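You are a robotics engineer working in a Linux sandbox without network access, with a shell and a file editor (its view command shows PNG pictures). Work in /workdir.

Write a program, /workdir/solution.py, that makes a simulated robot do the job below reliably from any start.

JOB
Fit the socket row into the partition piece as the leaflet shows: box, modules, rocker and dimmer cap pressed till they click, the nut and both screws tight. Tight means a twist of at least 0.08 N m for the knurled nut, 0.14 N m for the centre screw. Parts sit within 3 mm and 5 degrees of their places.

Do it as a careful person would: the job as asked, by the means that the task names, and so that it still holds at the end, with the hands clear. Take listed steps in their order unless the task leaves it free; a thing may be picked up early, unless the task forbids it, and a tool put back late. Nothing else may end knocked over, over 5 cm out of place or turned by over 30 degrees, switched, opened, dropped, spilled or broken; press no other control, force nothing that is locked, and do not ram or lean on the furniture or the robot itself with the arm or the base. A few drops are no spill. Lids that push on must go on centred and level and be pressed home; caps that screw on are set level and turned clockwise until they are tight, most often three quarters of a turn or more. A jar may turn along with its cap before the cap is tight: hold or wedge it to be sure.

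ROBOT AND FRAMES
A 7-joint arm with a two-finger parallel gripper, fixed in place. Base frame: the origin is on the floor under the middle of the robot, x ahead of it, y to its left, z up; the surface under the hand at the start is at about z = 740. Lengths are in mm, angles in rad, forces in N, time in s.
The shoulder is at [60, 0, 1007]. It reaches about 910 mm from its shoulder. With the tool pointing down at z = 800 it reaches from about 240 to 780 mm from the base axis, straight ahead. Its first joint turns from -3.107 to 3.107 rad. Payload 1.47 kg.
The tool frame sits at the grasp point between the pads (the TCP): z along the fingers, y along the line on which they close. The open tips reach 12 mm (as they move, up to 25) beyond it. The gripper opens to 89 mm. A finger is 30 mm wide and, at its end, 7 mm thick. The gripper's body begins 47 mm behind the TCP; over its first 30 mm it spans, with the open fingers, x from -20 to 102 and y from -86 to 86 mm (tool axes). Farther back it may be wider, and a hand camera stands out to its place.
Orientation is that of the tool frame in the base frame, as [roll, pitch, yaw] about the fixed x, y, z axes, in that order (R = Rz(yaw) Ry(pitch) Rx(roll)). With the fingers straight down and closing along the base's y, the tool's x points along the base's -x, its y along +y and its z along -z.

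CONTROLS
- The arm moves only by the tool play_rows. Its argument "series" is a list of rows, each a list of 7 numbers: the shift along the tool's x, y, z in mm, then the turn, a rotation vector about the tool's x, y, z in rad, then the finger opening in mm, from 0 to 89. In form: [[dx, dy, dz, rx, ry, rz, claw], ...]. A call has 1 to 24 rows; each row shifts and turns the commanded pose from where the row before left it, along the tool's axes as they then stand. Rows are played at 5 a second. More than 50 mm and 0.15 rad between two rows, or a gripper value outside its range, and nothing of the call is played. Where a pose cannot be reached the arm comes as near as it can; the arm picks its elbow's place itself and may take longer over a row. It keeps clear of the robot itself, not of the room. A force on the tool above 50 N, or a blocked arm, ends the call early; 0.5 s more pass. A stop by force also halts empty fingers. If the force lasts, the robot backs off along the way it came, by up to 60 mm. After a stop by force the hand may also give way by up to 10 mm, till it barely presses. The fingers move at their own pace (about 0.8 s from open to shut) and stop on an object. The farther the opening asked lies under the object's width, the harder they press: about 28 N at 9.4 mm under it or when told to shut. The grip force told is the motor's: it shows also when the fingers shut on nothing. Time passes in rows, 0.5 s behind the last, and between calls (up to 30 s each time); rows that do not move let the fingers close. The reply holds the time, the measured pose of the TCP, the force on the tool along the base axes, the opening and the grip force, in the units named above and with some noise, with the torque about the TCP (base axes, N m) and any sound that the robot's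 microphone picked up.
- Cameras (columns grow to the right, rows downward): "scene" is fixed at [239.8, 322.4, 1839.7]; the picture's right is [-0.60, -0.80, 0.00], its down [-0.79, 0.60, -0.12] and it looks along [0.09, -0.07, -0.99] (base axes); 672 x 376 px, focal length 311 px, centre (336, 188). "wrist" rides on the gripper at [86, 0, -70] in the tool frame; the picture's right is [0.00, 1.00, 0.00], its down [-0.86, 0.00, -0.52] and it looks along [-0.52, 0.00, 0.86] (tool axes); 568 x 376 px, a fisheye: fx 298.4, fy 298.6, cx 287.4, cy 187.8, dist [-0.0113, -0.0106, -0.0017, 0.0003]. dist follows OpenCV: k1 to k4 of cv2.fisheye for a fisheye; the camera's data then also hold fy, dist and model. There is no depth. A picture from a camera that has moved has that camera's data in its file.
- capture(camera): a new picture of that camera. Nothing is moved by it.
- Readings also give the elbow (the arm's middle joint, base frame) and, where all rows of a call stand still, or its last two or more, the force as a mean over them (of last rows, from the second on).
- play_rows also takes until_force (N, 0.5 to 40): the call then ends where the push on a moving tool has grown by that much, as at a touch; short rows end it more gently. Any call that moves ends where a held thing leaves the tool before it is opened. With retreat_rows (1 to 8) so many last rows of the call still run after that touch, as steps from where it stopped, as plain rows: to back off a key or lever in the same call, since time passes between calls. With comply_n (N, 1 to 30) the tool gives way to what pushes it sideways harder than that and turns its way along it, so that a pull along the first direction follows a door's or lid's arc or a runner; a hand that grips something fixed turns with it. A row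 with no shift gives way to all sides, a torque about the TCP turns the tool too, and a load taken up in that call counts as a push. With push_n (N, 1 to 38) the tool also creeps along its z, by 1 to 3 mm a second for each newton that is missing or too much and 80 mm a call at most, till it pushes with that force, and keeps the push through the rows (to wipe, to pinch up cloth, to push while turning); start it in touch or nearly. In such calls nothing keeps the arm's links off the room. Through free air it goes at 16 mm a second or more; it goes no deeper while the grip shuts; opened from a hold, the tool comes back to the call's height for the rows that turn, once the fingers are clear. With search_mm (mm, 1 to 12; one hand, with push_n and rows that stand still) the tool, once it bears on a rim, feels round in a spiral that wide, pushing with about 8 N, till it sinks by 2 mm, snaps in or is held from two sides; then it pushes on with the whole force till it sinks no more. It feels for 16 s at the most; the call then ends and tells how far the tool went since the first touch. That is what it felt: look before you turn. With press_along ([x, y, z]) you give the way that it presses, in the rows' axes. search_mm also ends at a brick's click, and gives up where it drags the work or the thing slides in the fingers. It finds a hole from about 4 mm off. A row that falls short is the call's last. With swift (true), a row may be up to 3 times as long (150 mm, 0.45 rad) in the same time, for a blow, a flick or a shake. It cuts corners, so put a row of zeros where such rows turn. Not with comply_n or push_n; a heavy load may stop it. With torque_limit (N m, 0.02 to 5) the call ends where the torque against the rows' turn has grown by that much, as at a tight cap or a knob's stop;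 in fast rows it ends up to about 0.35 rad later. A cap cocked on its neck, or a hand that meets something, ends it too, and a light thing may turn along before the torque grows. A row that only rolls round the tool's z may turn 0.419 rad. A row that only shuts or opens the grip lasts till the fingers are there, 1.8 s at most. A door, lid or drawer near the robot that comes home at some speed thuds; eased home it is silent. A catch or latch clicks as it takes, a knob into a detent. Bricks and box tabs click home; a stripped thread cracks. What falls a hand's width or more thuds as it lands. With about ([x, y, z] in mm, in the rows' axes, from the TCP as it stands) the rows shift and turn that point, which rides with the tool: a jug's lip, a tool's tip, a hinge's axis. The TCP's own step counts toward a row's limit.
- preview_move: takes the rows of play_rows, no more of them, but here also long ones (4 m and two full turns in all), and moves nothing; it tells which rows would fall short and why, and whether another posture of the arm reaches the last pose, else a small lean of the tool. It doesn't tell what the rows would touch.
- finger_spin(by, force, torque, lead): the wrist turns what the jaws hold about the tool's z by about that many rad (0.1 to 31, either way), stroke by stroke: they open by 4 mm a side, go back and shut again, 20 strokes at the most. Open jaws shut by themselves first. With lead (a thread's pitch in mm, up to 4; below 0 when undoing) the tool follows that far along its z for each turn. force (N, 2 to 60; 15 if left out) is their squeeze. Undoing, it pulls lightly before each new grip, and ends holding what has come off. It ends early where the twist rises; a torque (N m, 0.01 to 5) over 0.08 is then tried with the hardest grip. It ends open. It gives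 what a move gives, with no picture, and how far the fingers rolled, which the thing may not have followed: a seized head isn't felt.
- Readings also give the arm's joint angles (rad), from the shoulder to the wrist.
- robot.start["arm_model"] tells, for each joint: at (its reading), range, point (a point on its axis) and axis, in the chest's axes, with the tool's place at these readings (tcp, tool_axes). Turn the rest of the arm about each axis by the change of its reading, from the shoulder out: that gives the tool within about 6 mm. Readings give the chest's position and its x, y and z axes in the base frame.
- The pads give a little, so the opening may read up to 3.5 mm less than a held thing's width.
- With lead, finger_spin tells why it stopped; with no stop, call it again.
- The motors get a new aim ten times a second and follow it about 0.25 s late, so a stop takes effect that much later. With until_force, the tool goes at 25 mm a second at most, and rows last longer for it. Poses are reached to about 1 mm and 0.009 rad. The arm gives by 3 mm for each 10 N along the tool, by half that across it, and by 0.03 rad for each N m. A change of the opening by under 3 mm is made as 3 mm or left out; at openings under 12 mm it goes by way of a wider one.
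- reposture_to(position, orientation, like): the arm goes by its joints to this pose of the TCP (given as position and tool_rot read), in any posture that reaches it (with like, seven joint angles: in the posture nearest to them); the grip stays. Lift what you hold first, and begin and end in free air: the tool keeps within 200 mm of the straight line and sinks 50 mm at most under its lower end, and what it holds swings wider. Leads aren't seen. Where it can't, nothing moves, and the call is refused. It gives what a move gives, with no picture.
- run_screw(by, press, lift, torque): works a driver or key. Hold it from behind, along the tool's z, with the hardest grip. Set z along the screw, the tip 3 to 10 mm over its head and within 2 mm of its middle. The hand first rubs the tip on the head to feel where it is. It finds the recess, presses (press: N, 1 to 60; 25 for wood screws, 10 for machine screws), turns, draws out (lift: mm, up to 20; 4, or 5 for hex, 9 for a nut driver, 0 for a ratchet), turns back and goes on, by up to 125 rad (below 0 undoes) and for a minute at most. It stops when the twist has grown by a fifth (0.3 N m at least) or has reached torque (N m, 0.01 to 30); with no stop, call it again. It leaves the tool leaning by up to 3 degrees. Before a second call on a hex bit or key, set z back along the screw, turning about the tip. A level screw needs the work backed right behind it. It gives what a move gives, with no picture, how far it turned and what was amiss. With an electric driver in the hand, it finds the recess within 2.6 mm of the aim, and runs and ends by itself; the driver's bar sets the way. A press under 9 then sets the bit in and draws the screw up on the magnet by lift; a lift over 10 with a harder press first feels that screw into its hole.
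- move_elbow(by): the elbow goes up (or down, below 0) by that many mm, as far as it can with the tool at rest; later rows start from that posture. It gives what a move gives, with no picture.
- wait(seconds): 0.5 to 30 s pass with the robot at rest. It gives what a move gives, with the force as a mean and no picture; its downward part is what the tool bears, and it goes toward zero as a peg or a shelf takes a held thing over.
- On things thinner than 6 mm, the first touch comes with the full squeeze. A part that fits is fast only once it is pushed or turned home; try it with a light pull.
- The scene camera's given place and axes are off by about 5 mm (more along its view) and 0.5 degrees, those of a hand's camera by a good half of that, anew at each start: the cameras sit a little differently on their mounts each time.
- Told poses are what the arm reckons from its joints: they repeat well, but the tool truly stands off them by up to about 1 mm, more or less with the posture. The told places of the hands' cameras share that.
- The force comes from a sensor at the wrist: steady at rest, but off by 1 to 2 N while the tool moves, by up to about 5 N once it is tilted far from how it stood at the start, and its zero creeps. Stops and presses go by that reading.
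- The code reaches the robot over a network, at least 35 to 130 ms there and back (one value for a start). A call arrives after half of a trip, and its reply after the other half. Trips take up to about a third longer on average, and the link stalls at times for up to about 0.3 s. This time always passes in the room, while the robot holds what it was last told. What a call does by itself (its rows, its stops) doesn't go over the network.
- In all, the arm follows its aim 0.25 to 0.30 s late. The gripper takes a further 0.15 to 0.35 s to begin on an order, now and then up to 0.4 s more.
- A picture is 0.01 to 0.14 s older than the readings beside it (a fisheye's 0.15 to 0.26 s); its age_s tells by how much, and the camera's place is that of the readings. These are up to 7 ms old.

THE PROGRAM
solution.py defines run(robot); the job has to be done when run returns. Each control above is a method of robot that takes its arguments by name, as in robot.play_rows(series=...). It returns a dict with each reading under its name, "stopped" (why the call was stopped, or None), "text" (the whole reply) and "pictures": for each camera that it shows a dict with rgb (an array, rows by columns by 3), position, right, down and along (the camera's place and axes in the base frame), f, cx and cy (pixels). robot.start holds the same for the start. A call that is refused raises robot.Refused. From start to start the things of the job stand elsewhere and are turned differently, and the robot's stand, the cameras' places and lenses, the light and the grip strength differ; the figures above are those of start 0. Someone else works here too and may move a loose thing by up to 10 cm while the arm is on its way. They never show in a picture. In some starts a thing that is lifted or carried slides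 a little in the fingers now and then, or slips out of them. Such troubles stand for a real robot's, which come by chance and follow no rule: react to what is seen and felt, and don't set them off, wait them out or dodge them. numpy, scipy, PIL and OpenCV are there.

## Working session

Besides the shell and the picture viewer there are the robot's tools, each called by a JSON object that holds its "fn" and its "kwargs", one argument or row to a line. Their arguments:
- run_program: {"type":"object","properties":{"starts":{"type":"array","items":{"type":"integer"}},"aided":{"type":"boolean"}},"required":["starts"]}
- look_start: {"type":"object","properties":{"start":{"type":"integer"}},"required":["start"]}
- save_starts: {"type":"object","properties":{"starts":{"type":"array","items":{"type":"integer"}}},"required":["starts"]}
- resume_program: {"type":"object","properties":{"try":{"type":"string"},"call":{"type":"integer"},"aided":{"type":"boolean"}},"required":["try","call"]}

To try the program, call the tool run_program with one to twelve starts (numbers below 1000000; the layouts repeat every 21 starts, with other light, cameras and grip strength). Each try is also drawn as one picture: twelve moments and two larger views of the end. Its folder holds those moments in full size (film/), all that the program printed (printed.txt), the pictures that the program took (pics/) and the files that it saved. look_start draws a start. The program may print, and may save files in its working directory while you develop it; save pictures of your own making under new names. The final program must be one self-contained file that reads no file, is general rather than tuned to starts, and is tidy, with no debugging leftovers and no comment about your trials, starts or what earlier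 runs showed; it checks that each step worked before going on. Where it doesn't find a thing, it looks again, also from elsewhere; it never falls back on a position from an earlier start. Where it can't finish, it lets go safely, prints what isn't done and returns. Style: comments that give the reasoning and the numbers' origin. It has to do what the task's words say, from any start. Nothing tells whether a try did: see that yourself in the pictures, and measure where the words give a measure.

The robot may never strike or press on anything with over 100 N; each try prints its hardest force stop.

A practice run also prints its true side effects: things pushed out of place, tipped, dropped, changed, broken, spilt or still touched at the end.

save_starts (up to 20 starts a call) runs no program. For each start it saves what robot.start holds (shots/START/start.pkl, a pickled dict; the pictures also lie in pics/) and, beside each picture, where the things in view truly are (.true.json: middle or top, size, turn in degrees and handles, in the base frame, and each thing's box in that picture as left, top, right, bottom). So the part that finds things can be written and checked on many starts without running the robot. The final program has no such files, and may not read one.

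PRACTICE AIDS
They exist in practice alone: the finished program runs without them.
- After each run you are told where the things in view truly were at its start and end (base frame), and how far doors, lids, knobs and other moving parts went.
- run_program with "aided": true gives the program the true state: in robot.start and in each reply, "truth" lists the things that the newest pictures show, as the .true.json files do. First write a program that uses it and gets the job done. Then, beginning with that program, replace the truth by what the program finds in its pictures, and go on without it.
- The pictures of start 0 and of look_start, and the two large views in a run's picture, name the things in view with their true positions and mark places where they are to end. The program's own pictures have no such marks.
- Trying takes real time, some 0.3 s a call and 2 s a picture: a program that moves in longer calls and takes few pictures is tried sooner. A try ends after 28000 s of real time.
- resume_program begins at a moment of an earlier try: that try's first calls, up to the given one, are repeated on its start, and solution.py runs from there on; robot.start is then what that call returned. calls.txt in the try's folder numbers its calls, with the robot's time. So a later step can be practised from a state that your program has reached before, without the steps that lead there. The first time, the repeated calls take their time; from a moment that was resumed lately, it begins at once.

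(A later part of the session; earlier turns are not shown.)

```bash
cd /workdir && cat src/g_take.py
```

```text
# ---------------------------------------------------------------- taking and putting

class Hand(Planner):

    def take(self, name):
        """Pick a part up. Gives whether it can be fitted from this grip."""
        arm, failed = self.arm, []
        if self.held:
            self.set_down()
        for _ in range(12):
            self.account_for(name)
            plan = self.plan_grip(name, failed)
            if plan is None:
                self.rake(name)
                continue
            grip, opening = plan
            say('grip', name, 'heading', yaw_of(grip.tool) / DEG, 'lean', lean_of(self.at[name] @ grip.tool) / DEG, 'opening', opening, 'tool', grip.tool[:3, 3], grip.width, grip.fits, 'cost', grip.cost)
            hover = raised(self.at[name] @ grip.backed(NEAR), HOVER - NEAR)
            planned = self.at[name] @ grip.tool
            arm.grip(89)
            self.travel(hover)
            view = self.snap()
            if not self.shows(view, name):
                view = self.look(self.at[name][:3, 3], 215) or view
                self.travel(hover)
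            if not self.check_round(name, view):
                continue
            T, way = self.at[name] @ grip.tool, self.way_out(name, grip)
            if not way or norm((T - planned)[:2, 3]) > 4 or norm(turn_of(inv(T) @ planned)) > 0.06 + 0.1 * (name in SCREWS):
                continue
            if not self.grasp(name, grip, opening):
                failed.append(grip.tool)
                arm.line(self.at[name] @ grip.backed(NEAR), step=15)
                arm.line(hover)
                if not self.stands(self.at[name]):
                    self.lose(name)
                continue
            if len(way) > 2 and arm.play(way, until_force=12):
                raise Trouble(f"the {name} is caught")
            arm.lift(max(35, T[2, 3] + HOVER - arm.aim[2, 3]), step=25)
            if norm(turn_of(inv(arm.aim) @ T)) > 0.2:
                arm.line(pose(arm.aim[:3, 3], turn_of(T)))
            return self.still_held(self.snap()) and grip.fits
        raise Trouble(f"the {name} could not be picked up")

    def grasp(self, name, grip, opening):
        """Come at a part and shut the fingers. Gives whether they hold it."""
        arm, at, T = self.arm, self.at[name], self.at[name] @ grip.tool
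        arm.grip(opening)
        arm.line(raised(at @ grip.backed(NEAR), HOVER - NEAR - 15))
        # Fingers that are to end on the bench beside a screw feel for it, which also tells its height.
        feel = name in SCREWS
        if grip.out is UP or not arm.line(at @ grip.backed(NEAR), step=6, until_force=6):
            arm.line(raised(T, 4 * feel), step=6, until_force=6)
        if feel and arm.pose[2, 3] < T[2, 3] + 5.5:
            arm.line(raised(T, -1.8), step=2, still=1)
            T = raised(T, np.clip(arm.pose[2, 3] - T[2, 3], -2, 2))
        if arm.pose[2, 3] > T[2, 3] + (1.5 if grip.out is UP else 3):
            return False
        arm.grip(0)
        # The pads give, so the opening reads up to 3.5 mm less than the width.
        if not max(0.5, grip.width - 4.5) < arm.width < grip.span + 2.5:
            say('bad width', arm.width)
            arm.grip(opening)
            return False
        # The pads centre and square the part; along them it stays as it lay.
        off = inv(arm.pose) @ T
        self.in_hand = pose(off[:3, 3] * (1, 0, 1), turn_of(off) * (0, 1, 0)) @ inv(grip.tool) @ flat(0, 0, 0, grip.skew)
        self.held, self.grip, self.gripped = name, grip, arm.width
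        if name == "driver" and self.stands(at):
            # The block is loose, so the driver goes back to where it has just stood.
            stood = arm.pose @ self.in_hand
            self.at["tool block"] = flat(*stood[:2, 3], self.level, yaw_of(stood))
        del self.at[name]
        return True

    def rake(self, name):
        arm, (T, push) = self.arm, self.plan_rake(name)
        say('rake', name, push, lean_of(T) / DEG)
        back = pose((0, 0, -110))
        self.travel(T @ back)
        arm.grip(0)
        landed = arm.line(T @ pose((0, 0, -20)), step=5, until_force=4) or arm.line(T, step=2, until_force=3)
        if arm.aim[2, 3] - T[2, 3] < shape_of(name).height + 2:
            # On top of the part the fingers keep a light push, so that they ride over what stands out.
            arm.shift(push, step=2, until_force=10, **(arm.bearing_down(5) if landed else {}))
            arm.resync()
            self.at[name] = pose((arm.aim - T)[:3, 3] * (1, 1, 0)) @ self.at[name]
        arm.line(arm.aim @ back, step=15)
        self.lose(name)

    def still_held(self, view):
        """Measure how the part sits in the fingers."""
        if self.empty():
            raise Trouble(f"the {self.held} slipped out of the fingers")
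        if self.held in SCREWS:
            return True

        def fitted(guess, spread, reach):
            return Fit(HELD[self.held], guess, [view], spread, reach, self.solids(), about=view.tool @ pose((0, 0, 18)))

        def better(others, margin):
            other = max(others, key=lambda other: other.strength, default=fit)
            return other if other.strength > fit.strength + margin else fit

        fit = fitted(view.tool @ self.in_hand, GRIPPED, 4.)
        # In the picture a sag looks much like a shift along the pads, so it is always weighed against one.
        fit = better([fitted(view.tool @ pose((0, 0, sag)) @ self.in_hand, SAGGED, 4.) for sag in (1.5, 4, 6.5)], 0.02)
        if not fit.good(0.85):
            # It may have slid up or down, or have been pushed along the pads just before they shut.
            # What lies behind it has edges too, so another pose has to be clearly better.
            shifts = [(0, 0, slid) for slid in (-5, 2, 6, 10, 14)] + [(along, 0, 0) for along in range(-16, 17, 4)]
            fit = better([fitted(view.tool @ pose(shift) @ self.in_hand, SLID, 6.) for shift in shifts], 0.1)
        if self.held in ("box", "frame"):
            # They may have been caught by their next crosspiece, which only their ends tell.
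            shifted = [fit.pose @ pose((x, 0, 0)) for x in (-PITCH, PITCH)]
            fit = better([fitted(T, GRIPPED, 4.) for T in shifted if abs((inv(T) @ view.tool)[0, 3]) < 1.5 * PITCH], 0.04)
        if fit.good(0.5):
            self.in_hand = inv(view.tool) @ fit.pose
            say('in hand', self.in_hand[:3, 3], turn_of(self.in_hand @ DOWN) / DEG)
        # A part that hangs far from how it was to be gripped is no longer fitted from this grip.
        off = self.in_hand @ self.grip.tool
        return fit.good(0.5) and abs(off[0, 3]) < 9 and lean_of(off) < (20 if self.held == "driver" else 8) * DEG

    def empty(self):
        """A screw that was gripped askew may turn in the fingers and get thinner."""
        return self.arm.slipped or self.arm.width < (3 if self.held in SCREWS else max(0.5, self.gripped - 12))

    def recover(self):
        """After a trouble: get clear, and get the hand free without dropping anything."""
        arm = self.arm
        arm.resync()
        if self.held and self.empty():
            arm.grip(0)
            if arm.width > 1:
                # The part still hangs by some narrower bit of it, so it is lowered till it rests.
                arm.lift(self.level + tip(0) - arm.pose[2, 3], step=5, until_force=3)
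            name = self.held
            self.let_go()
            self.lose(name)
        elif not self.held and arm.opening == 0 and arm.width > 1:
            arm.grip(arm.width + 10)
        arm.slipped = False
        arm.lift(np.clip(self.level + 200 - arm.pose[2, 3], 0, 80), step=15)
        if self.held:
            self.set_down()

    def let_go(self, margin=5.):
        self.at[self.held], self.held = self.arm.pose @ self.in_hand, None
        self.arm.grip(max(self.arm.width + 3 + 2 * margin, 16))

    def set_down(self):
        """Put the held part on a free spot. If it lands too high, something may lie there; if it
        does so on a second spot too, it hangs otherwise than was thought."""
        name, arm = self.held, self.arm
        if name == "driver":
            return self.put_driver_back()
        spot = self.free_spot()
        if spot is None:
            raise Trouble(f"there is no free place for the {name}")
        even = self.touch_down(spot)
        other = None if even else self.free_spot(spot)
        if other is not None:
            arm.lift(HOVER)
            spot, even = other, self.touch_down(other)
        self.let_go(5 if self.grip.out is UP else 8)
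        self.withdraw(spot)
        self.at[name] = flat(*self.at[name][:2, 3], self.level, yaw_of(self.at[name]))
        if not (even and self.stands(spot)):
            self.lose(name)

    def touch_down(self, spot):
        """Lower the held part onto a spot. Gives whether it lands at the right height."""
        arm = self.arm
        self.travel(raised(spot @ inv(self.in_hand), HOVER))
        self.still_held(self.snap())
        T = spot @ inv(self.in_hand)
        if not arm.line(raised(T, 12), step=5, until_force=4):
            arm.line(raised(T, -4), step=2, until_force=3)
        say('set down', arm.pose[2, 3] - T[2, 3], 'roll', np.arccos(spot[2, 2]) / DEG, 'lean', lean_of(T) / DEG)
        return arm.pose[2, 3] < T[2, 3] + 6

    def withdraw(self, at):
        """Take the open hand from a part that has been put down so."""
        self.arm.shift(NEAR * at[:3, :3] @ self.grip.out, step=20 if self.grip.out is UP else 8)
        self.arm.lift(HOVER - NEAR)

    def put_driver_back(self):
        """Turned as it stood, if the arm reaches that from this grip."""
        arm, solids = self.arm, self.solids()
        homes = [self.at["tool block"] @ flat(0, 0, 0, turn * DEG) for turn in (0, 180, 90, -90, 45, -45, 135, -135)]
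        home = next((home for home in homes if self.elbow_room(home @ inv(self.in_hand), solids)
                     and self.play_left(home @ inv(self.in_hand), 60, 42, solids) > 0), homes[0])
        self.travel(raised(home @ inv(self.in_hand), HOVER))
        self.still_held(self.snap())
        T = home @ inv(self.in_hand)
        for aside in [(0, 0)] + [(r * np.cos(a), r * np.sin(a)) for r in (3, 6) for a in np.arange(2 * r) * np.pi / r]:
            aim = pose((*aside, 0)) @ T
            arm.line(raised(aim, 72), until_force=4)
            arm.line(raised(aim, -3), step=4, until_force=4)
            say('driver down', arm.pose[2, 3] - T[2, 3], arm.force)
            # The block's top is 64 mm up. Under that the tip is in the hole and only rubs on its wall.
            if 10 <= arm.pose[2, 3] - T[2, 3] < 61:
                arm.line(raised(aim, -3), step=4, until_force=10)
                say('driver on', arm.pose[2, 3] - T[2, 3], arm.force)
            if arm.pose[2, 3] - T[2, 3] < 10:
                self.let_go(8)
                self.at["driver"] = home
                self.withdraw(home)
                return
            arm.line(raised(aim, 72), step=10)
        raise Trouble("the driver does not go into its block")

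    def fetch(self, name):
        """Get a part into the hand the way it is fitted, by way of a free spot if need be. One
        that lies upside down takes two moves to be righted."""
        for _ in range(6):
            if self.take(name):
                return
            self.set_down()
        raise Trouble(f"the {name} cannot be gripped the way it is fitted")
```

```bash
cd /workdir && ls runs | tail -30; grep -n "board touch\|bit touch\|driven\|TROUBLE\|in hand" runs/056_start95/trace.txt | tail -60
```

```text
053_start77
053_start78
054_start74
055_start79
055_start80
055_start81
055_start82
055_start83
055_start84
055_start85
055_start86
055_start87
055_start88
055_start89
055_start90
056_start100
056_start101
056_start62
056_start91
056_start92
056_start93
056_start94
056_start95
056_start96
056_start97
056_start98
056_start99
057_start96
058_start96
059_start93
477:in hand [ 2.13 -0.36 33.6 ] [   0.54    0.15 -179.89]
516:in hand [ 0.63  0.17 25.35] [ 0.19  0.19 90.01]
539:in hand [ 0.65  0.16 25.31] [ 0.25  0.23 90.07]
562:in hand [-0.46  0.19 17.2 ] [ 0.01 -0.08  0.17]
570:in hand [-0.47  0.18 17.21] [ 0.01 -0.05  0.17]
580:in hand [-0.48  0.18 17.14] [ 0.01 -0.05  0.17]
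605:in hand [ 0.03  0.21 22.83] [0.03 0.21 0.15]
611:in hand [ 0.09  0.2  22.81] [0.04 0.14 0.08]
624:in hand [-0.04  0.18 29.41] [0.13 0.45 0.16]
665:in hand [-0.11  0.14 29.45] [0.18 0.39 0.29]
690:in hand [-0.09  0.13 22.89] [-0.03  0.14  0.26]
696:in hand [-0.09  0.13 22.83] [-0.03  0.16  0.25]
709:in hand [-0.05  0.12 29.12] [-0.03  0.39  0.38]
726:in hand [-0.13  0.14 29.23] [-0.02  0.48  0.36]
837:in hand [127.51   0.31 154.61] [31.02 31.16 86.19]
844:in hand [127.28   0.38 154.74] [30.92 31.08 86.21]
849:board touch 4.745264761642716
854:bit touch (0, 0) [-36.22  -0.09  80.24] -5.099999999999909
860:driven 0.0 [-35.14   4.78  77.67] False
876:bit touch (np.float64(-0.8322936730942848), np.float64(1.8185948536513634)) [-36.08   0.64  79.84] -5.499999999999886
880:bit touch (np.float64(-1.9910961790008663), np.float64(0.1885099625169708)) [-36.    -1.99  79.74] -5.599999999999909
884:bit touch (np.float64(-1.1588025059065827), np.float64(-1.6300848911343924)) [-35.59  -2.7   79.64] -5.699999999999932
888:bit touch (np.float64(0.8322936730942846), np.float64(-1.8185948536513634)) [-33.77  -1.19  85.64] 0.3000000000001819
892:bit touch (np.float64(1.9910961790008663), np.float64(-0.18850996251697105)) [-35.86  -1.28  79.65] -5.699999999999932
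896:bit touch (np.float64(1.1588025059065816), np.float64(1.6300848911343933)) [-35.76   1.31  79.44] -5.899999999999864
900:bit touch (np.float64(-3.228330298802929), np.float64(-1.5930735958614688)) [-35.82  -3.89  79.34] -5.999999999999886
904:bit touch (np.float64(-0.23452294528720793), np.float64(-3.5923528485010787)) [-34.58  -3.49  79.65] -5.699999999999932
908:bit touch (np.float64(2.99380735351572), np.float64(-1.9992792526396101)) [-31.44  -0.4   85.64] 0.3000000000001819
912:bit touch (np.float64(3.22833029880293), np.float64(1.593073595861467)) [-35.2    3.45  79.34] -5.999999999999886
916:bit touch (np.float64(0.2345229452872084), np.float64(3.5923528485010787)) [-35.8    2.09  79.44] -5.899999999999864
920:bit touch (np.float64(-2.993807353515722), np.float64(1.9992792526396082)) [-38.65  -1.57  82.64] -2.699999999999932
926:driven 0.020000000000000004 [-38.89   1.57  82.54] False
940:TROUBLE the bit finds no recess
963:in hand [123.77   0.51 163.06] [28.83 28.94 86.69]
984:in hand [127.52   0.23 153.75] [31.19 31.2  86.05]
991:in hand [127.42   0.21 153.79] [31.16 31.15 86.04]
996:board touch 0.679178075601385
1001:bit touch (0, 0) [-36.    -0.73  79.18] -2.1000000000000227
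1005:driven 0.76 [-36.61  -0.24  74.88] True
1025:in hand [127.43   0.49 153.7 ] [31.13 31.19 86.11]
1030:board touch 0.43653955818365375
1035:bit touch (0, 0) [-105.6     0.17   79.35] -1.7000000000000455
1038:driven 0.77 [-105.58    0.33   75.56] True
1077:in hand [126.2    0.52 158.65] [30.04 30.12 86.39]
1102:in hand [-0.64  0.32 28.03] [-0.21 -0.22 90.04]
1108:in hand [-0.43  0.29 27.82] [-0.2  -0.22 90.07]
1121:in hand [-0.45  0.18 29.23] [-0.16 -0.11 90.16]
1142:in hand [-2.02  0.41 28.91] [-0.22 -0.13 90.25]
1171:in hand [-0.17  0.26 23.4 ] [ 0.22  0.22 90.05]
1177:in hand [-0.14  0.23 23.39] [ 0.24  0.24 90.08]
1190:in hand [ 0.    0.2  25.57] [ 0.27  0.27 90.2 ]
1197:in hand [ 0.02  0.21 25.58] [ 0.28  0.25 90.19]
1235:in hand [-0.07  0.12 25.41] [ 0.04  0.09 60.  ]
1255:in hand [-0.15  0.32 25.41] [ 0.05  0.09 60.  ]
1263:in hand [-0.11  0.24 25.45] [ 0.06  0.12 60.  ]
1294:in hand [ 7.88  0.25 28.31] [-0.01  0.02 75.  ]
1300:in hand [ 8.09  0.25 28.11] [-0.05  0.03 75.  ]
1321:in hand [ 0.44  0.2  28.25] [-0.    0.09 45.  ]
1327:in hand [ 0.47  0.19 28.13] [ 0.01  0.12 45.  ]
1335:in hand [ 0.57  0.2  27.99] [ 0.01  0.12 45.  ]
```

```bash
cd /workdir && cat src/e_bench.py
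```

```text
# ---------------------------------------------------------------- the bench

SCREWS = ("first screw", "second screw")
PARTS = ("box", "frame", "dimmer module", "data module", "power module", "switch module",
         "socket cover", "data cover", "dimmer cover", "rocker", "cap", "nut")
SURE = 0.35       # in close pictures a lost part's true pose has a merit of 0.2 to 0.7, a false one under 0.2
# A camera that looks straight down, the top of its picture toward a level pose's +x.
LOOKING_DOWN = flat(0, 0, 0, -np.pi / 2) @ DOWN


def kind_of(name):
    return "screw" if name in SCREWS else name


def shape_of(name):
    return SHAPES[kind_of(name)]


class Bench:
    """Knows where the things are, and moves and looks without hitting them."""

    def __init__(self, robot):
        self.robot, self.arm = robot, Arm(robot)
        self.chain = self.arm.chain
        self.mount = np.eye(4)
        self.camera = inv(self.arm.pose) @ View(robot.start["pictures"]["wrist"]).told
        self.level = 740.                    # the task's figure, until the partition is touched
        self.at = {}                         # name: pose, of all that is known and not in the hand
        self.last = {}                       # where things were last that have to be looked for
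        self.fitted, self.outline = set(), None
        self.held, self.in_hand = None, None  # the name of what is in the hand, and its pose from the tool
        self.grip, self.gripped = None, 0.   # how it was taken, and the opening then

    def solids(self, *but):
        found = [T @ shape_of(name).solids for name, T in self.at.items() if name not in but]
        return np.concatenate(found) if found else np.zeros((0, 4, 4))

    def stands(self, T):
        """Whether a pose is level on the bench."""
        return T[2, 2] > np.cos(2 * DEG) and T[2, 3] < self.level + 3

    def carried(self, T):
        return T @ self.in_hand @ shape_of(self.held).solids if self.held else np.zeros((0, 4, 4))

    def links(self, q):
        """The forearm and the wrist, which are about 100 mm thick."""
        _, points, _ = self.chain.forward(q)
        return np.array([beam(points[3], points[4], 50), beam(points[4], points[6], 45)])

    def room(self, q, solids):
        """How far the arm, the hand and its load are from everything at these joints."""
        T = self.chain.forward(q)[0]
        moving = np.concatenate([T @ hand(self.arm.width), self.carried(T), self.links(q)])
        return min(clearance(moving, solids), lowest(moving) - self.level)

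    def aloft(self, q):
        """Joints for the tool pulled in and up, over everything, with the same bearing and roll."""
        bearing = self.chain.polar(self.chain.forward(q)[0])[1]
        x, y = self.chain.shoulder[:2] + 400 * np.array([np.cos(bearing), np.sin(bearing)])
        high = self.chain.solve(flat(x, y, self.level + 380 + 130 * (self.held == "driver"), bearing) @ DOWN)
        return np.r_[high[:6], q[6]]

    def ways(self, goal):
        """The ways by the joints that leave room enough: the direct one, then ever higher ones."""
        start, solids = self.arm.joints, self.solids()
        wanted = min(25, 0.8 * self.room(start, solids), 0.8 * self.room(goal, solids))
        higher = ([self.chain.solve(raised(self.chain.forward(q)[0], rise), q) for q in (start, goal)] for rise in (40, 80, 160))
        for stops in ([], *higher, [self.aloft(goal)], [self.aloft(start)]):
            way = [start, *(q for q in stops if q is not None), goal]
            if all(self.room(a + (b - a) * share, solids) >= wanted for a, b in zip(way, way[1:])
                   for share in np.linspace(0, 1, 3 + int(np.abs(b - a).max() / 0.1))):
                yield way[1:-1]

    def carry(self, way):
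        """The robot's own moves are so fast that a part which slips is thrown. Rows of 25 mm
        follow the same way at 125 mm a second, so that it just drops."""
        poses = [self.arm.aim]
        for a, b in zip(way, way[1:]):
            for share in np.linspace(0, 1, 2 + int(np.abs(b - a).max() / 0.005))[1:]:
                T = self.chain.forward(a + (b - a) * share)[0]
                step = inv(poses[-1]) @ T
                if norm(step[:3, 3]) > 22 or norm(turn_of(step)) > 0.12 or share == 1:
                    poses.append(T)
        if self.arm.play(poses[1:]):
            raise Trouble("the arm was stopped on its way")

    def travel(self, T):
        """Go to a pose in free air."""
        arm, goal = self.arm, self.chain.solve(T)
        if goal is None:
            raise Trouble("a pose is out of reach")
        for skip in (0, 0, 1, 3):
            stops = next(islice(self.ways(goal), skip, None), [self.aloft(arm.joints), self.aloft(goal)])
            with suppress(Refusal):
                if self.held:
                    self.carry([arm.joints, *stops, goal])
                else:
                    for q in stops:
                        arm.swing(self.chain.forward(q)[0], q)
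                return arm.swing(T, goal)
            # From an odd posture the joints may find no way; rows bring the tool upright first.
            arm.lift(40)
            arm.line(self.chain.forward(self.aloft(arm.joints))[0], step=25)
        raise Trouble("the arm finds no way")

    def snap(self):
        """A wrist picture. It may be 0.26 s old and the arm 0.3 s late, so stand first. The
        camera is placed from the tool, against which its own told place wanders by a mm."""
        self.arm.play([], still=1)
        reply = self.robot.capture(camera="wrist")
        view = View(reply["pictures"]["wrist"], self.arm.pose, self.arm.width, self.camera).mounted(self.mount)
        keep(view, self.held, reply.get("truth"))
        return view

    def look(self, point, height, heading=0.):
        """A picture of a point from that far above, or None. Where the arm cannot bring the
        camera straight over it, the camera leans."""
        frame, solids = flat(*point[:2], self.level, self.chain.polar(pose(point))[1] + heading), self.solids()
        for lean in np.array([0, 10, -10, 20, -20, 30, -30, 40, -40]) * DEG:
            T = frame @ pose((-height * np.tan(lean), 0, height), (0, -lean, 0)) @ LOOKING_DOWN @ inv(self.camera)
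            q = self.chain.solve(T)
            if q is not None and self.room(q, solids) > 20:
                with suppress(Trouble):
                    self.travel(T)
                    view = self.snap()
                    return view.meter(self.at["partition"]) if "partition" in self.at else view
        return None

    def look_at(self, points, height):
        return [view for view in (self.look(point, height) for point in points) if view]

    def look_over(self, frame, xs, ys, height):
        """Pictures of a grid of points, taken to and fro."""
        return self.look_at(apply(frame, [(x, y, 0) for row, y in enumerate(ys) for x in xs[::(-1) ** row]]), height)

    def blockers(self, view, *but):
        return np.concatenate([self.solids(*but), self.carried(view.tool)])

    def shows(self, view, name):
        """Whether enough of a thing is in sight to measure it; a screw has to show whole."""
        points = np.vstack(ScrewFit.PARTS) if name in SCREWS else shape_of(name).edges[:, :3]
        return view.sees(apply(self.at[name], points), self.solids(name)).mean() > (0.95 if name in SCREWS else 0.4)

    def refit(self, name, view, spread=LYING, reach=8.):
        """Correct a thing's place from a picture. False if it is not where it was."""
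        shape, blockers = shape_of(name), self.blockers(view, name)
        fit = ScrewFit(self.at[name], view) if name in SCREWS else Fit(shape, self.at[name], [view], spread, reach, blockers)
        if fit.good():
            self.at[name] = fit.pose if name in SCREWS else squared(shape, fit, [view], blockers)
        return fit.good()

    def calibrate(self):
        """The told camera pose is off by some mm. Pictures of the partition from four rolls of
        the wrist show by how much, but for the height, which a light touch gives."""
        arm, views, centre = self.arm, [], self.at["partition"]
        bearing = self.chain.polar(centre)[1]
        for roll in (-130, -45, 45, 130):
            self.travel(flat(*centre[:2, 3], self.level + 195, bearing + roll * DEG) @ DOWN)
            views.append(self.snap().mounted(np.eye(4)).meter(centre))
        # Each picture alone puts it off to another side, by up to 15 mm; their mean is about right.
        shape, spread = SHAPES["partition"], np.array([15, 15, 5, 0.003, 0.003, 0.1])
        guesses = [centre @ pose((x, y, 0)) for x, y in product((-15, 0, 15), repeat=2)]
        seen = [max((Fit(shape, guess, [view], spread * (1, 1, 1, 3, 3, 1), 10.) for guess in guesses),
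                    key=lambda fit: fit.strength).pose for view in views]
        centre = flat(*np.mean(seen, 0)[:2, 3], self.level, yaw_of(centre))
        shift = np.mean([(centre - T)[:3, 3] @ view.told[:3, :3] for view, T in zip(views, seen)], 0)
        fit = Fit(shape, centre, views, spread, 8., mount=(pose(shift), MOUNT))
        over = flat(*fit.pose[:2, 3], self.level + BOARD + tip(20), yaw_of(fit.pose)) @ flat(0, -55, 0, np.pi / 2) @ DOWN
        self.travel(raised(over, 60))
        arm.grip(20)
        arm.line(raised(over, 12), until_force=3)
        if not arm.line(raised(over, -12), step=1.5, until_force=3):
            raise Trouble("the partition was not felt where it was seen")
        self.level = arm.pose[2, 3] - tip(20) - BOARD
        arm.lift(60)
        arm.grip(89)
        spread[2] = 0.05
        fit = Fit(shape, flat(*fit.pose[:2, 3], self.level, yaw_of(fit.pose)), views, spread, 6., mount=(fit.mount, MOUNT))
        if not fit.good(0.7):
            raise Trouble("the partition does not fit its pictures")
        self.mount, self.at["partition"] = fit.mount, flat(*fit.pose[:2, 3], self.level, yaw_of(fit.pose))
        say("mount", self.mount[:3, 3], turn_of(self.mount) / DEG, self.level, fit.share, turn_of(fit.pose) / DEG)
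        return views

    def find_partition(self):
        """From 560 mm up the fisheye takes in all that the arm can reach in one direction."""
        self.arm.lift(max(0, self.level + 380 - self.arm.pose[2, 3]))
        for bearing in np.array([0, 40, -40, 80, -80]) * DEG:
            frame = flat(*self.chain.shoulder[:2], self.level, bearing) @ pose((480, 0, 0))
            view = self.look(frame[:3, 3], 560)
            if view:
                survey = Survey([view], frame, (400, 620), 3.)
                view.meter(next(survey.matches(SHAPES["partition"]))[1])
                T = survey.find("partition", least=0.4)
                if T is not None:
                    # Its x runs to the right as the leaflet is read, from the robot's side.
                    away = (T[:3, 3] - self.chain.shoulder) @ T[:3, 1] > 0
                    self.at["partition"] = flat(*T[:2, 3], self.level, yaw_of(T) + np.pi * (not away))
                    return
        raise Trouble("the partition is not found")

    def spot(self, name, survey, least=0.1):
        """Search a survey for a thing, with all that is known left out of it. Gives whether it is there."""
        self.at.pop(name, None)
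        survey.cover(self.solids())
        if name not in SCREWS:
            T = survey.find(name, self.solids(), least)
            if T is not None:
                self.at[name] = T
            return T is not None
        # From afar a screw is a speck. A close look shows whether it is one, and how it lies.
        near = (T for T in survey.brass_spots() if self.chain.polar(T)[0] < 860)
        for T, _ in zip(near, range(4)):
            for heading in (0, 50 * DEG, -50 * DEG):
                view = self.look(T[:3, 3], 215, heading)
                if view and view.sees(raised(T, 3)[None, :3, 3], self.solids())[0]:
                    fit = ScrewFit(T, view)
                    if fit.good():
                        self.at[name] = fit.pose
                        return True
                    break
        return False

    def spot_driver(self, survey):
        """Search a survey for the driver as it stands in its block. If it is not there, both stay as they were known."""
        known = {name: self.at.pop(name) for name in ("driver", "tool block") if name in self.at}
        found = self.spot("tool block", survey)
        self.at.update({"driver": self.at["tool block"]} if found else known)
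        return found

    def survey_bench(self, shift=0., height=400.):
        """Twelve pictures cover the bench as far as the arm reaches; from 400 mm up the fingers
        stay over the leaflet and the driver."""
        return self.look_over(self.at["partition"] @ pose((shift, shift, 0)), (-380, -140, 100, 320), (-150, 20, 190), height)

    @property
    def whole(self):
        """The middle and the half sizes of the bench, as far as it is searched."""
        return self.at["partition"] @ pose((-20, 50, 0)), (500, 330)

    def explore(self):
        """Find the tall things first, so that the camera can then be calibrated lower down."""
        self.find_partition()
        views = []
        for shift, height in ((0, 400), (-50, 440), (50, 440)):
            views += self.survey_bench(shift, height)
            behind = Survey(views, self.at["partition"] @ pose((0, 230, 0)), (450, 150))
            if self.spot("leaflet", behind) and self.spot_driver(Survey(views, *self.whole)):
                break
        else:
            raise Trouble("the leaflet or the driver is not found")
        views += self.calibrate()
        survey = Survey([view.mounted(self.mount) for view in views], *self.whole)
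        self.spot_driver(survey)
        for name in PARTS:
            self.spot(name, survey)
        for name in ("hand driver", "strip"):
            self.spot(name, survey, 0.3)
        for name in SCREWS:
            self.spot(name, survey)
        for name in (*PARTS, *SCREWS):
            if name not in self.at:
                # It may be hidden by another part, and is looked for again when its turn comes.
                with suppress(Trouble):
                    self.find_again(name)
        self.outline = cv2.convexHull(np.float32([T[:2, 3] for T in self.at.values()]))
        for name, T in self.at.items(): R = inv(self.at['partition']) @ T; say('at', name, R[:3, 3], round(yaw_of(R) / DEG))

    def lose(self, name):
        self.last[name] = self.at.pop(name)

    def account_for(self, name):
        """Find what has been lost sight of, so that nothing unknown lies in the way."""
        for other in set(self.last) - {name}:
            with suppress(Trouble):
                self.find_again(other)
        if name not in self.at:
            self.find_again(name)

    def check_round(self, name, view):
        """Correct a thing's place from a picture, and see whether the parts round it still lie
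        as they did; someone may have moved one. Gives whether all is as known."""
        for other in set(PARTS) & set(self.at) - self.fitted - {name}:
            T, shape = self.at[other], shape_of(other)
            blockers = self.solids(other)
            if norm((T - self.at[name])[:2, 3]) < 200 and view.sees(apply(T, shape.edges[:, :3]), blockers).mean() > 0.8:
                fit = Fit(shape, T, [view], LYING, 4., blockers)
                if fit.count >= 20 and not fit.good(0.3):
                    say('moved?', other, fit.share)
                    self.lose(other)
        if not self.refit(name, view):
            self.lose(name)
        return not self.last

    def on_bench(self, T, margin=10.):
        """What lies between the things that were found at first is bench."""
        return self.outline is None or cv2.pointPolygonTest(self.outline, tuple(T[:2, 3]), True) > -margin

    def sightings(self, name, views, frame, half):
        """Look for a lost part in these pictures, then closely at the likeliest places. Gives the merit and pose found at each."""
        shape = shape_of(name)
        search = Search(shape, self.level, [(shape_of(other), T) for other, T in self.at.items()],
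                        self.solids(*set(self.at) - self.fitted - {"partition"}))
        for place in islice((T for T in search.places(views, frame, half) if self.on_bench(T, 110)), 4):
            # Pictures from three sides give the height.
            self.at[name], middle = place, shape.middle(place)
            close = self.look_at(middle + 65 * np.array([(1, 0, 0), (-0.5, 0.87, 0), (-0.5, -0.87, 0)]), middle[2] - self.level + 230)
            del self.at[name]
            fit = search.best(close + views, place)
            say('close', middle, 'merit %.2f' % fit.merit, 'share %.2f' % fit.share, shape.middle(fit.pose), 'tilt %.0f' % (np.arccos(fit.pose[2, 2]) / DEG))
            # Of a true pose over 0.85 of the edges are met, of a false one in clutter under 0.77.
            merit = fit.merit + fit.share - 0.85
            yield merit, self.settled(name, fit.pose, close or views)
            if merit > SURE:
                return

    def settled(self, name, T, views):
        """A part that is about upright on the bench stands on it; the smaller it is, the less exactly its
        tilt shows. The nut is alike from both sides."""
        shape = shape_of(name)
        if name == "nut" and T[2, 2] < 0:
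            T = T @ pose((0, 0, shape.height), (np.pi, 0, 0))
        middle, tilt = shape.middle(T), max(6 * DEG, 5.5 / shape.length)
        if T[2, 2] > np.cos(tilt) and middle[2] < self.level + shape.height / 2 + 2.5 and name != "driver":
            return Fit(shape, flat(*middle[:2], self.level, yaw_of(T)), views, LYING, 3., self.solids()).pose
        return raised(T, max(0, self.level - lowest(T @ shape.solids)))

    def areas(self, last):
        """Pictures, middle and half sizes of ever wider searches, each with the merit that ends the search."""
        if last is not None:
            frame = flat(*last[:2, 3], self.level, yaw_of(self.at["partition"]))
            yield self.look_over(frame, (-70, 70), (-70, 70), 330) + self.look_over(frame, [0], [0], 330), frame, (240, 240), 0.22
        yield self.survey_bench(30, 400), *self.whole, 0.15
        yield self.survey_bench(-40, 330), *self.whole, 0.1

    def find_again(self, name):
        """Look round where a thing was last, then over the whole bench, from new places each time."""
        self.arm.grip(89)
        found, last = [(0, None)], self.last.pop(name, None)
        # If the driver still stands somewhere, lower looks would knock it over.
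        if name == "driver" and self.spot_driver(Survey(self.survey_bench(), *self.whole)):
            return
        for views, frame, half, enough in self.areas(last):
            if name in SCREWS:
                if self.spot(name, Survey(views, frame, half)):
                    return
            elif views:
                found += self.sightings(name, views, frame, half)
                merit, T = max(found, key=lambda sighting: sighting[0])
                if merit > enough:
                    self.at[name] = T
                    return
        raise Trouble(f"the {name} is not found")
```

```bash
cd /workdir && sed -n 828,862p runs/056_start95/trace.txt | cut -c1-260; sed -n 940,1000p runs/056_start95/trace.txt | cut -c1-220; grep -h "board touch" runs/05[3-6]_*/trace.txt | awk '{printf "%.1f ", $3}'
```

```text
   fit 197 ['driver'] [189.32 724.47 741.17] [  0.29  -0.01 134.31] share 0.95 n 94 str 0.74
  #467 rows3  t 751.8 [188.5, 723.9, 1030.0] F [0.0, -0.7, 0.1] w 58.0 0.0 j3 0.04 
  #468 rows1  t 752.6 [189.5, 723.5, 1016.8] F [0.1, -0.7, 0.3] w 58.0 0.1 j3 0.03 
  #469 rows13 {'until_force': 6} t 756.2 [189.2, 723.5, 941.1] F [0.0, -0.8, 0.2] w 58.0 0.0 j3 -0.01 
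  #470 rows3  t 758.0 [189.2, 723.5, 941.3] F [0.0, -0.8, 0.2] w 42.0 28.0 j3 -0.01 
  #471 rows4  t 759.4 [189.0, 723.3, 1030.8] F [0.2, -0.8, -3.7] w 42.0 27.5 j3 0.07 
  #472 rows1  t 760.2 [189.1, 723.3, 1030.9] F [0.3, -0.7, -3.1] w 42.0 28.3 j3 0.07 
  #473 capture 74 driver
   fit 198 ['driver'] [189.16 724.79 830.5 ] [  0.34  -0.29 134.11] share 1.00 n 88 str 0.72
in hand [127.51   0.31 154.61] [31.02 31.16 86.19]
  #474 rows24  t 766.6 [389.6, 474.8, 996.9] F [0.0, -0.1, -2.3] w 42.0 27.9 j3 -0.28 
  #475 rows16  t 770.4 [404.6, 366.6, 1051.9] F [-0.3, -0.2, -1.5] w 42.0 27.4 j3 -0.45 
  #476 reposture_to  t 771.8 [403.8, 367.2, 1050.6] F [-0.1, 0.0, -1.5] w 42.0 26.9 j3 0.00 
  #477 rows1  t 772.6 [404.0, 367.2, 1051.2] F [-0.3, -0.1, -1.5] w 42.0 27.5 j3 0.00 
  #478 capture 75 driver
   fit 199 ['driver'] [403.5  368.6  850.84] [   0.07    0.33 -135.13] share 1.00 n 88 str 0.75
in hand [127.28   0.38 154.74] [30.92 31.08 86.21]
   fit 200 ['partition'] [428.3  341.47 740.4 ] [ -0.01  -0.01 -45.26] share 1.00 n 55 str 0.78
  #479 rows2  t 773.8 [363.2, 325.5, 1051.3] F [-0.5, -0.2, -1.4] w 42.0 27.8 j3 -0.01 
  #480 rows10 {'until_force': 4} t 776.4 [363.6, 326.7, 1002.2] F [-0.5, -0.2, -1.1] w 42.0 27.4 j3 -0.00 
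  #481 rows13 {'until_force': 3} t 777.7 [363.2, 326.1, 1002.0] F [-0.6, -0.1, -0.9] w 42.0 27.7 j3 -0.00 stopped in row 4: FORCE
board touch 4.745264761642716
  #482 rows1  t 778.5 [362.8, 325.8, 1041.2] F [-0.2, 0.2, -1.3] w 42.0 27.2 j3 -0.00 
  #483 rows2  t 779.7 [403.8, 366.8, 1040.9] F [-0.5, -0.3, -1.9] w 42.0 27.2 j3 0.02 
  #484 rows4 {'until_force': 4} t 781.1 [403.3, 366.2, 1030.8] F [-0.3, -0.2, -1.6] w 42.0 27.4 j3 0.02 
  #485 rows12 {'until_force': 3} t 784.1 [403.5, 367.3, 1021.0] F [-0.9, 0.1, 0.1] w 42.0 27.8 j3 0.02 
bit touch (0, 0) [-36.22  -0.09  80.24] -5.099999999999909
  #486 rows8 {'push_n': 13, 'press_along': [0.6374510038804293, 0.0023314793154615987, 0.770487366448039]} t 786.3 [405.4, 367.5, 1018.3] F [-0.1, 0.7, 9.2] w 42.0 27.1 j3 0.02 
  #487 rows8 {'push_n': 13, 'press_along': [0.6374510038804293, 0.0023314793154615987, 0.770487366448039]} t 788.5 [405.2, 367.7, 1018.4] F [-0.3, 0.0, 9.7] w 42.0 27.3 j3 0.02 
  #488 rows8 {'push_n': 13, 'press_along': [0.6374510038804293, 0.0023314793154615987, 0.770487366448039]} t 790.7 [405.3, 367.9, 1018.3] F [-0.1, -0.2, 11.3] w 42.0 27.4 j3 0.02 
  #489 rows8 {'push_n': 13, 'press_along': [0.6374510038804293, 0.0023314793154615987, 0.770487366448039]} t 793.0 [405.2, 367.7, 1018.4] F [-0.5, 0.1, 9.2] w 42.0 26.9 j3 0.02 
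  #490 rows8 {'push_n': 13, 'press_along': [0.6374510038804293, 0.0023314793154615987, 0.770487366448039]} t 795.1 [405.3, 367.8, 1018.4] F [0.2, 1.0, 8.6] w 42.0 27.2 j3 0.02 
driven 0.0 [-35.14   4.78  77.67] False
  #491 rows3  t 796.4 [404.5, 367.5, 1018.1] F [-0.1, 0.6, 6.0] w 42.0 27.8 j3 0.02 
drawn -0.2999999999999545 [0.2 0.8 7.6] 0.03 -0.757
TROUBLE the bit finds no recess
== saved trouble544 at call 544
  #545 rows1  t 883.6 [401.0, 368.7, 1035.2] F [-0.4, -0.1, -1.6] w 42.0 27.9 j3 0.04 
  #546 rows24  t 889.5 [361.2, 547.7, 1029.4] F [0.0, -0.4, -2.3] w 42.0 27.0 j3 0.38 
  #547 rows20  t 894.1 [189.2, 723.7, 1029.8] F [-0.1, -0.8, -3.2] w 42.0 27.4 j3 0.54 
  #548 reposture_to  t 895.5 [189.1, 724.6, 1031.0] F [-0.1, -0.9, -3.4] w 42.0 27.8 j3 0.04 
  #549 rows1  t 896.3 [189.0, 724.4, 1030.2] F [-0.1, -0.9, -3.3] w 42.0 27.4 j3 0.04 
  #550 capture 76 driver
   fit 201 ['driver'] [190.47 725.36 830.12] [ -0.32  -0.28 134.12] share 0.72 n 88 str 0.50
   fit 202 ['driver'] [194.53 729.21 834.76] [ -1.37  -2.71 134.08] share 0.68 n 88 str 0.50
   fit 203 ['driver'] [195.48 730.14 829.05] [ -1.54  -3.1  134.07] share 0.74 n 88 str 0.55
   fit 204 ['driver'] [195.73 730.38 825.58] [ -1.55  -3.15 134.09] share 1.00 n 88 str 0.75
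   fit 205 ['driver'] [195.59 730.26 825.52] [ -1.5   -3.05 134.09] share 1.00 n 88 str 0.75
   fit 206 ['driver'] [195.44 730.1  825.46] [ -1.46  -2.93 134.1 ] share 1.00 n 88 str 0.74
   fit 207 ['driver'] [190.08 724.87 845.11] [ -0.27  -0.03 134.11] share 0.51 n 88 str 0.36
   fit 208 ['driver'] [192.87 727.53 841.41] [ -1.    -1.73 134.11] share 0.57 n 88 str 0.42
   fit 209 ['driver'] [193.88 728.63 835.87] [ -1.18  -2.3  134.09] share 0.65 n 88 str 0.48
   fit 210 ['driver'] [194.13 728.81 834.66] [ -1.26  -2.43 134.09] share 0.68 n 88 str 0.50
   fit 211 ['driver'] [195.38 729.99 831.35] [ -1.53  -3.07 134.08] share 0.73 n 88 str 0.53
   fit 212 ['driver'] [195.97 730.66 825.7 ] [ -1.63  -3.36 134.08] share 1.00 n 88 str 0.75
   fit 213 ['driver'] [196.05 730.72 825.73] [ -1.66  -3.42 134.09] share 1.00 n 88 str 0.75
   fit 214 ['driver'] [196.74 731.35 815.67] [ -1.73  -3.59 134.07] share 0.80 n 88 str 0.60
   fit 215 ['driver'] [186.4  718.65 815.49] [ -1.1   -1.61 134.26] share 0.42 n 88 str 0.27
in hand [123.77   0.51 163.06] [28.83 28.94 86.69]
  #551 rows1 {'until_force': 4} t 898.7 [190.5, 725.6, 1016.7] F [-0.1, -0.8, -3.1] w 42.0 27.4 j3 0.06 
  #552 rows19 {'until_force': 4} t 903.2 [190.4, 725.8, 946.1] F [0.0, -1.0, -1.8] w 42.0 27.8 j3 0.04 stopped in row 19: FORCE
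driver down 0.9836676074583011 [ 0.  -1.  -1.8]
  #553 rows3  t 904.9 [190.4, 725.8, 946.0] F [0.0, -1.0, 0.1] w 60.4 0.0 j3 0.04 
  #554 rows3  t 906.2 [189.9, 725.5, 986.3] F [-0.1, -0.9, -0.1] w 60.4 0.0 j3 0.07 
  #555 rows2  t 907.2 [190.3, 725.0, 1036.1] F [-0.1, -0.9, -0.1] w 60.4 0.0 j3 0.10 
grip driver heading 90.0 lean 40.00000000000003 opening 58.0 tool [ -0.     1.34 200.09] 42 True cost 0.0
  #556 rows3  t 909.5 [190.2, 725.2, 1035.9] F [-0.1, -0.9, 0.0] w 88.4 0.0 j3 0.10 
  #557 reposture_to  t 910.4 [187.9, 723.6, 1031.2] F [0.0, -0.9, -0.1] w 88.4 0.1 j3 0.07 
  #558 rows1  t 911.2 [188.1, 723.9, 1030.4] F [0.0, -0.9, 0.1] w 88.4 0.0 j3 0.07 
  #559 capture 77 None
   fit 216 ['driver'] [189.84 725.71 740.94] [  0.03   0.02 134.23] share 0.93 n 96 str 0.73
  #560 rows3  t 913.2 [188.1, 723.9, 1030.4] F [-0.1, -0.9, 0.1] w 57.6 0.1 j3 0.07 
  #561 rows1  t 914.2 [188.9, 724.9, 1015.7] F [-0.1, -0.8, -0.3] w 57.6 0.0 j3 0.07 
  #562 rows13 {'until_force': 6} t 917.8 [189.1, 725.2, 940.8] F [-0.1, -0.9, 0.2] w 57.6 0.1 j3 -0.01 
  #563 rows3  t 919.6 [189.3, 725.2, 941.1] F [-0.1, -0.9, 0.3] w 42.0 27.8 j3 -0.01 
  #564 rows4  t 921.0 [189.4, 724.8, 1031.6] F [0.1, -0.9, -3.5] w 42.0 27.7 j3 0.07 
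  #565 rows1  t 921.8 [189.3, 724.9, 1031.3] F [-0.1, -0.9, -3.2] w 42.0 28.2 j3 0.07 
  #566 capture 78 driver
   fit 217 ['driver'] [189.54 725.11 831.55] [ -0.02   0.14 134.13] share 1.00 n 88 str 0.72
in hand [127.52   0.23 153.75] [31.19 31.2  86.05]
  #567 rows24  t 927.6 [390.0, 476.3, 996.4] F [-0.5, -0.5, -2.1] w 42.0 28.7 j3 -0.23 
  #568 rows16  t 931.4 [404.3, 366.8, 1050.6] F [-0.4, -0.3, -1.5] w 42.0 28.0 j3 -0.46 
  #569 reposture_to  t 932.8 [404.4, 367.2, 1051.1] F [-0.6, -0.2, -1.6] w 42.0 27.6 j3 -0.01 
  #570 rows1  t 933.6 [404.3, 367.3, 1050.9] F [-0.6, -0.2, -1.7] w 42.0 27.9 j3 -0.01 
  #571 capture 79 driver
   fit 218 ['driver'] [403.54 367.41 851.18] [  -0.08   -0.03 -135.27] share 1.00 n 88 str 0.74
in hand [127.42   0.21 153.79] [31.16 31.15 86.04]
   fit 219 ['partition'] [428.09 341.72 740.4 ] [ -0.01   0.   -45.25] share 1.00 n 55 str 0.77
  #572 rows2  t 935.0 [363.1, 326.4, 1050.3] F [-0.4, -0.1, -1.3] w 42.0 28.1 j3 -0.02 
  #573 rows10 {'until_force': 4} t 937.6 [363.2, 326.9, 1001.0] F [-0.6, -0.2, -1.3] w 42.0 27.6 j3 -0.01 
  #574 rows14 {'until_force': 3} t 939.8 [363.6, 326.5, 997.3] F [-0.6, -0.2, -1.1] w 42.0 27.8 j3 -0.01 stopped in row 8: FORCE
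board touch 0.679178075601385
  #575 rows1  t 940.6 [362.4, 326.2, 1035.4] F [-0.6, 0.0, -1.5] w 42.0 28.2 j3 -0.01 
  #576 rows2  t 941.6 [403.7, 366.9, 1036.4] F [-0.8, -0.5, -1.1] w 42.0 27.9 j3 0.01 
  #577 rows4 {'until_force': 4} t 943.0 [403.1, 367.1, 1026.2] F [-0.6, -0.1, -1.5] w 42.0 28.2 j3 0.01 
  #578 rows12 {'until_force': 3} t 945.9 [403.5, 366.6, 1019.3] F [-0.6, 0.3, -0.7] w 42.0 28.0 j3 0.01 stopped in row 11: FORCE
0.2 0.3 0.3 0.3 0.0 -0.2 0.3 0.4 0.6 0.3 0.5 0.3 0.2 0.2 0.2 0.3 0.2 0.3 -0.1 -0.1 0.1 0.0 -0.0 0.4 0.1 0.2 0.1 0.2 0.2 0.2 0.2 -0.0 0.4 0.4 -0.1 -0.2 0.1 0.1 -0.3 0.2 0.1 0.1 0.1 -0.1 -0.0 0.1 -0.5 -0.1 1.0 -0.0 0.1 0.1 0.5 0.6 0.7 0.4 0.4 0.4 0.3 0.5 0.3 0.4 0.0 -0.2 4.7 0.7 0.4 -0.1 0.1 0.5 0.4 0.1 0.2 
```

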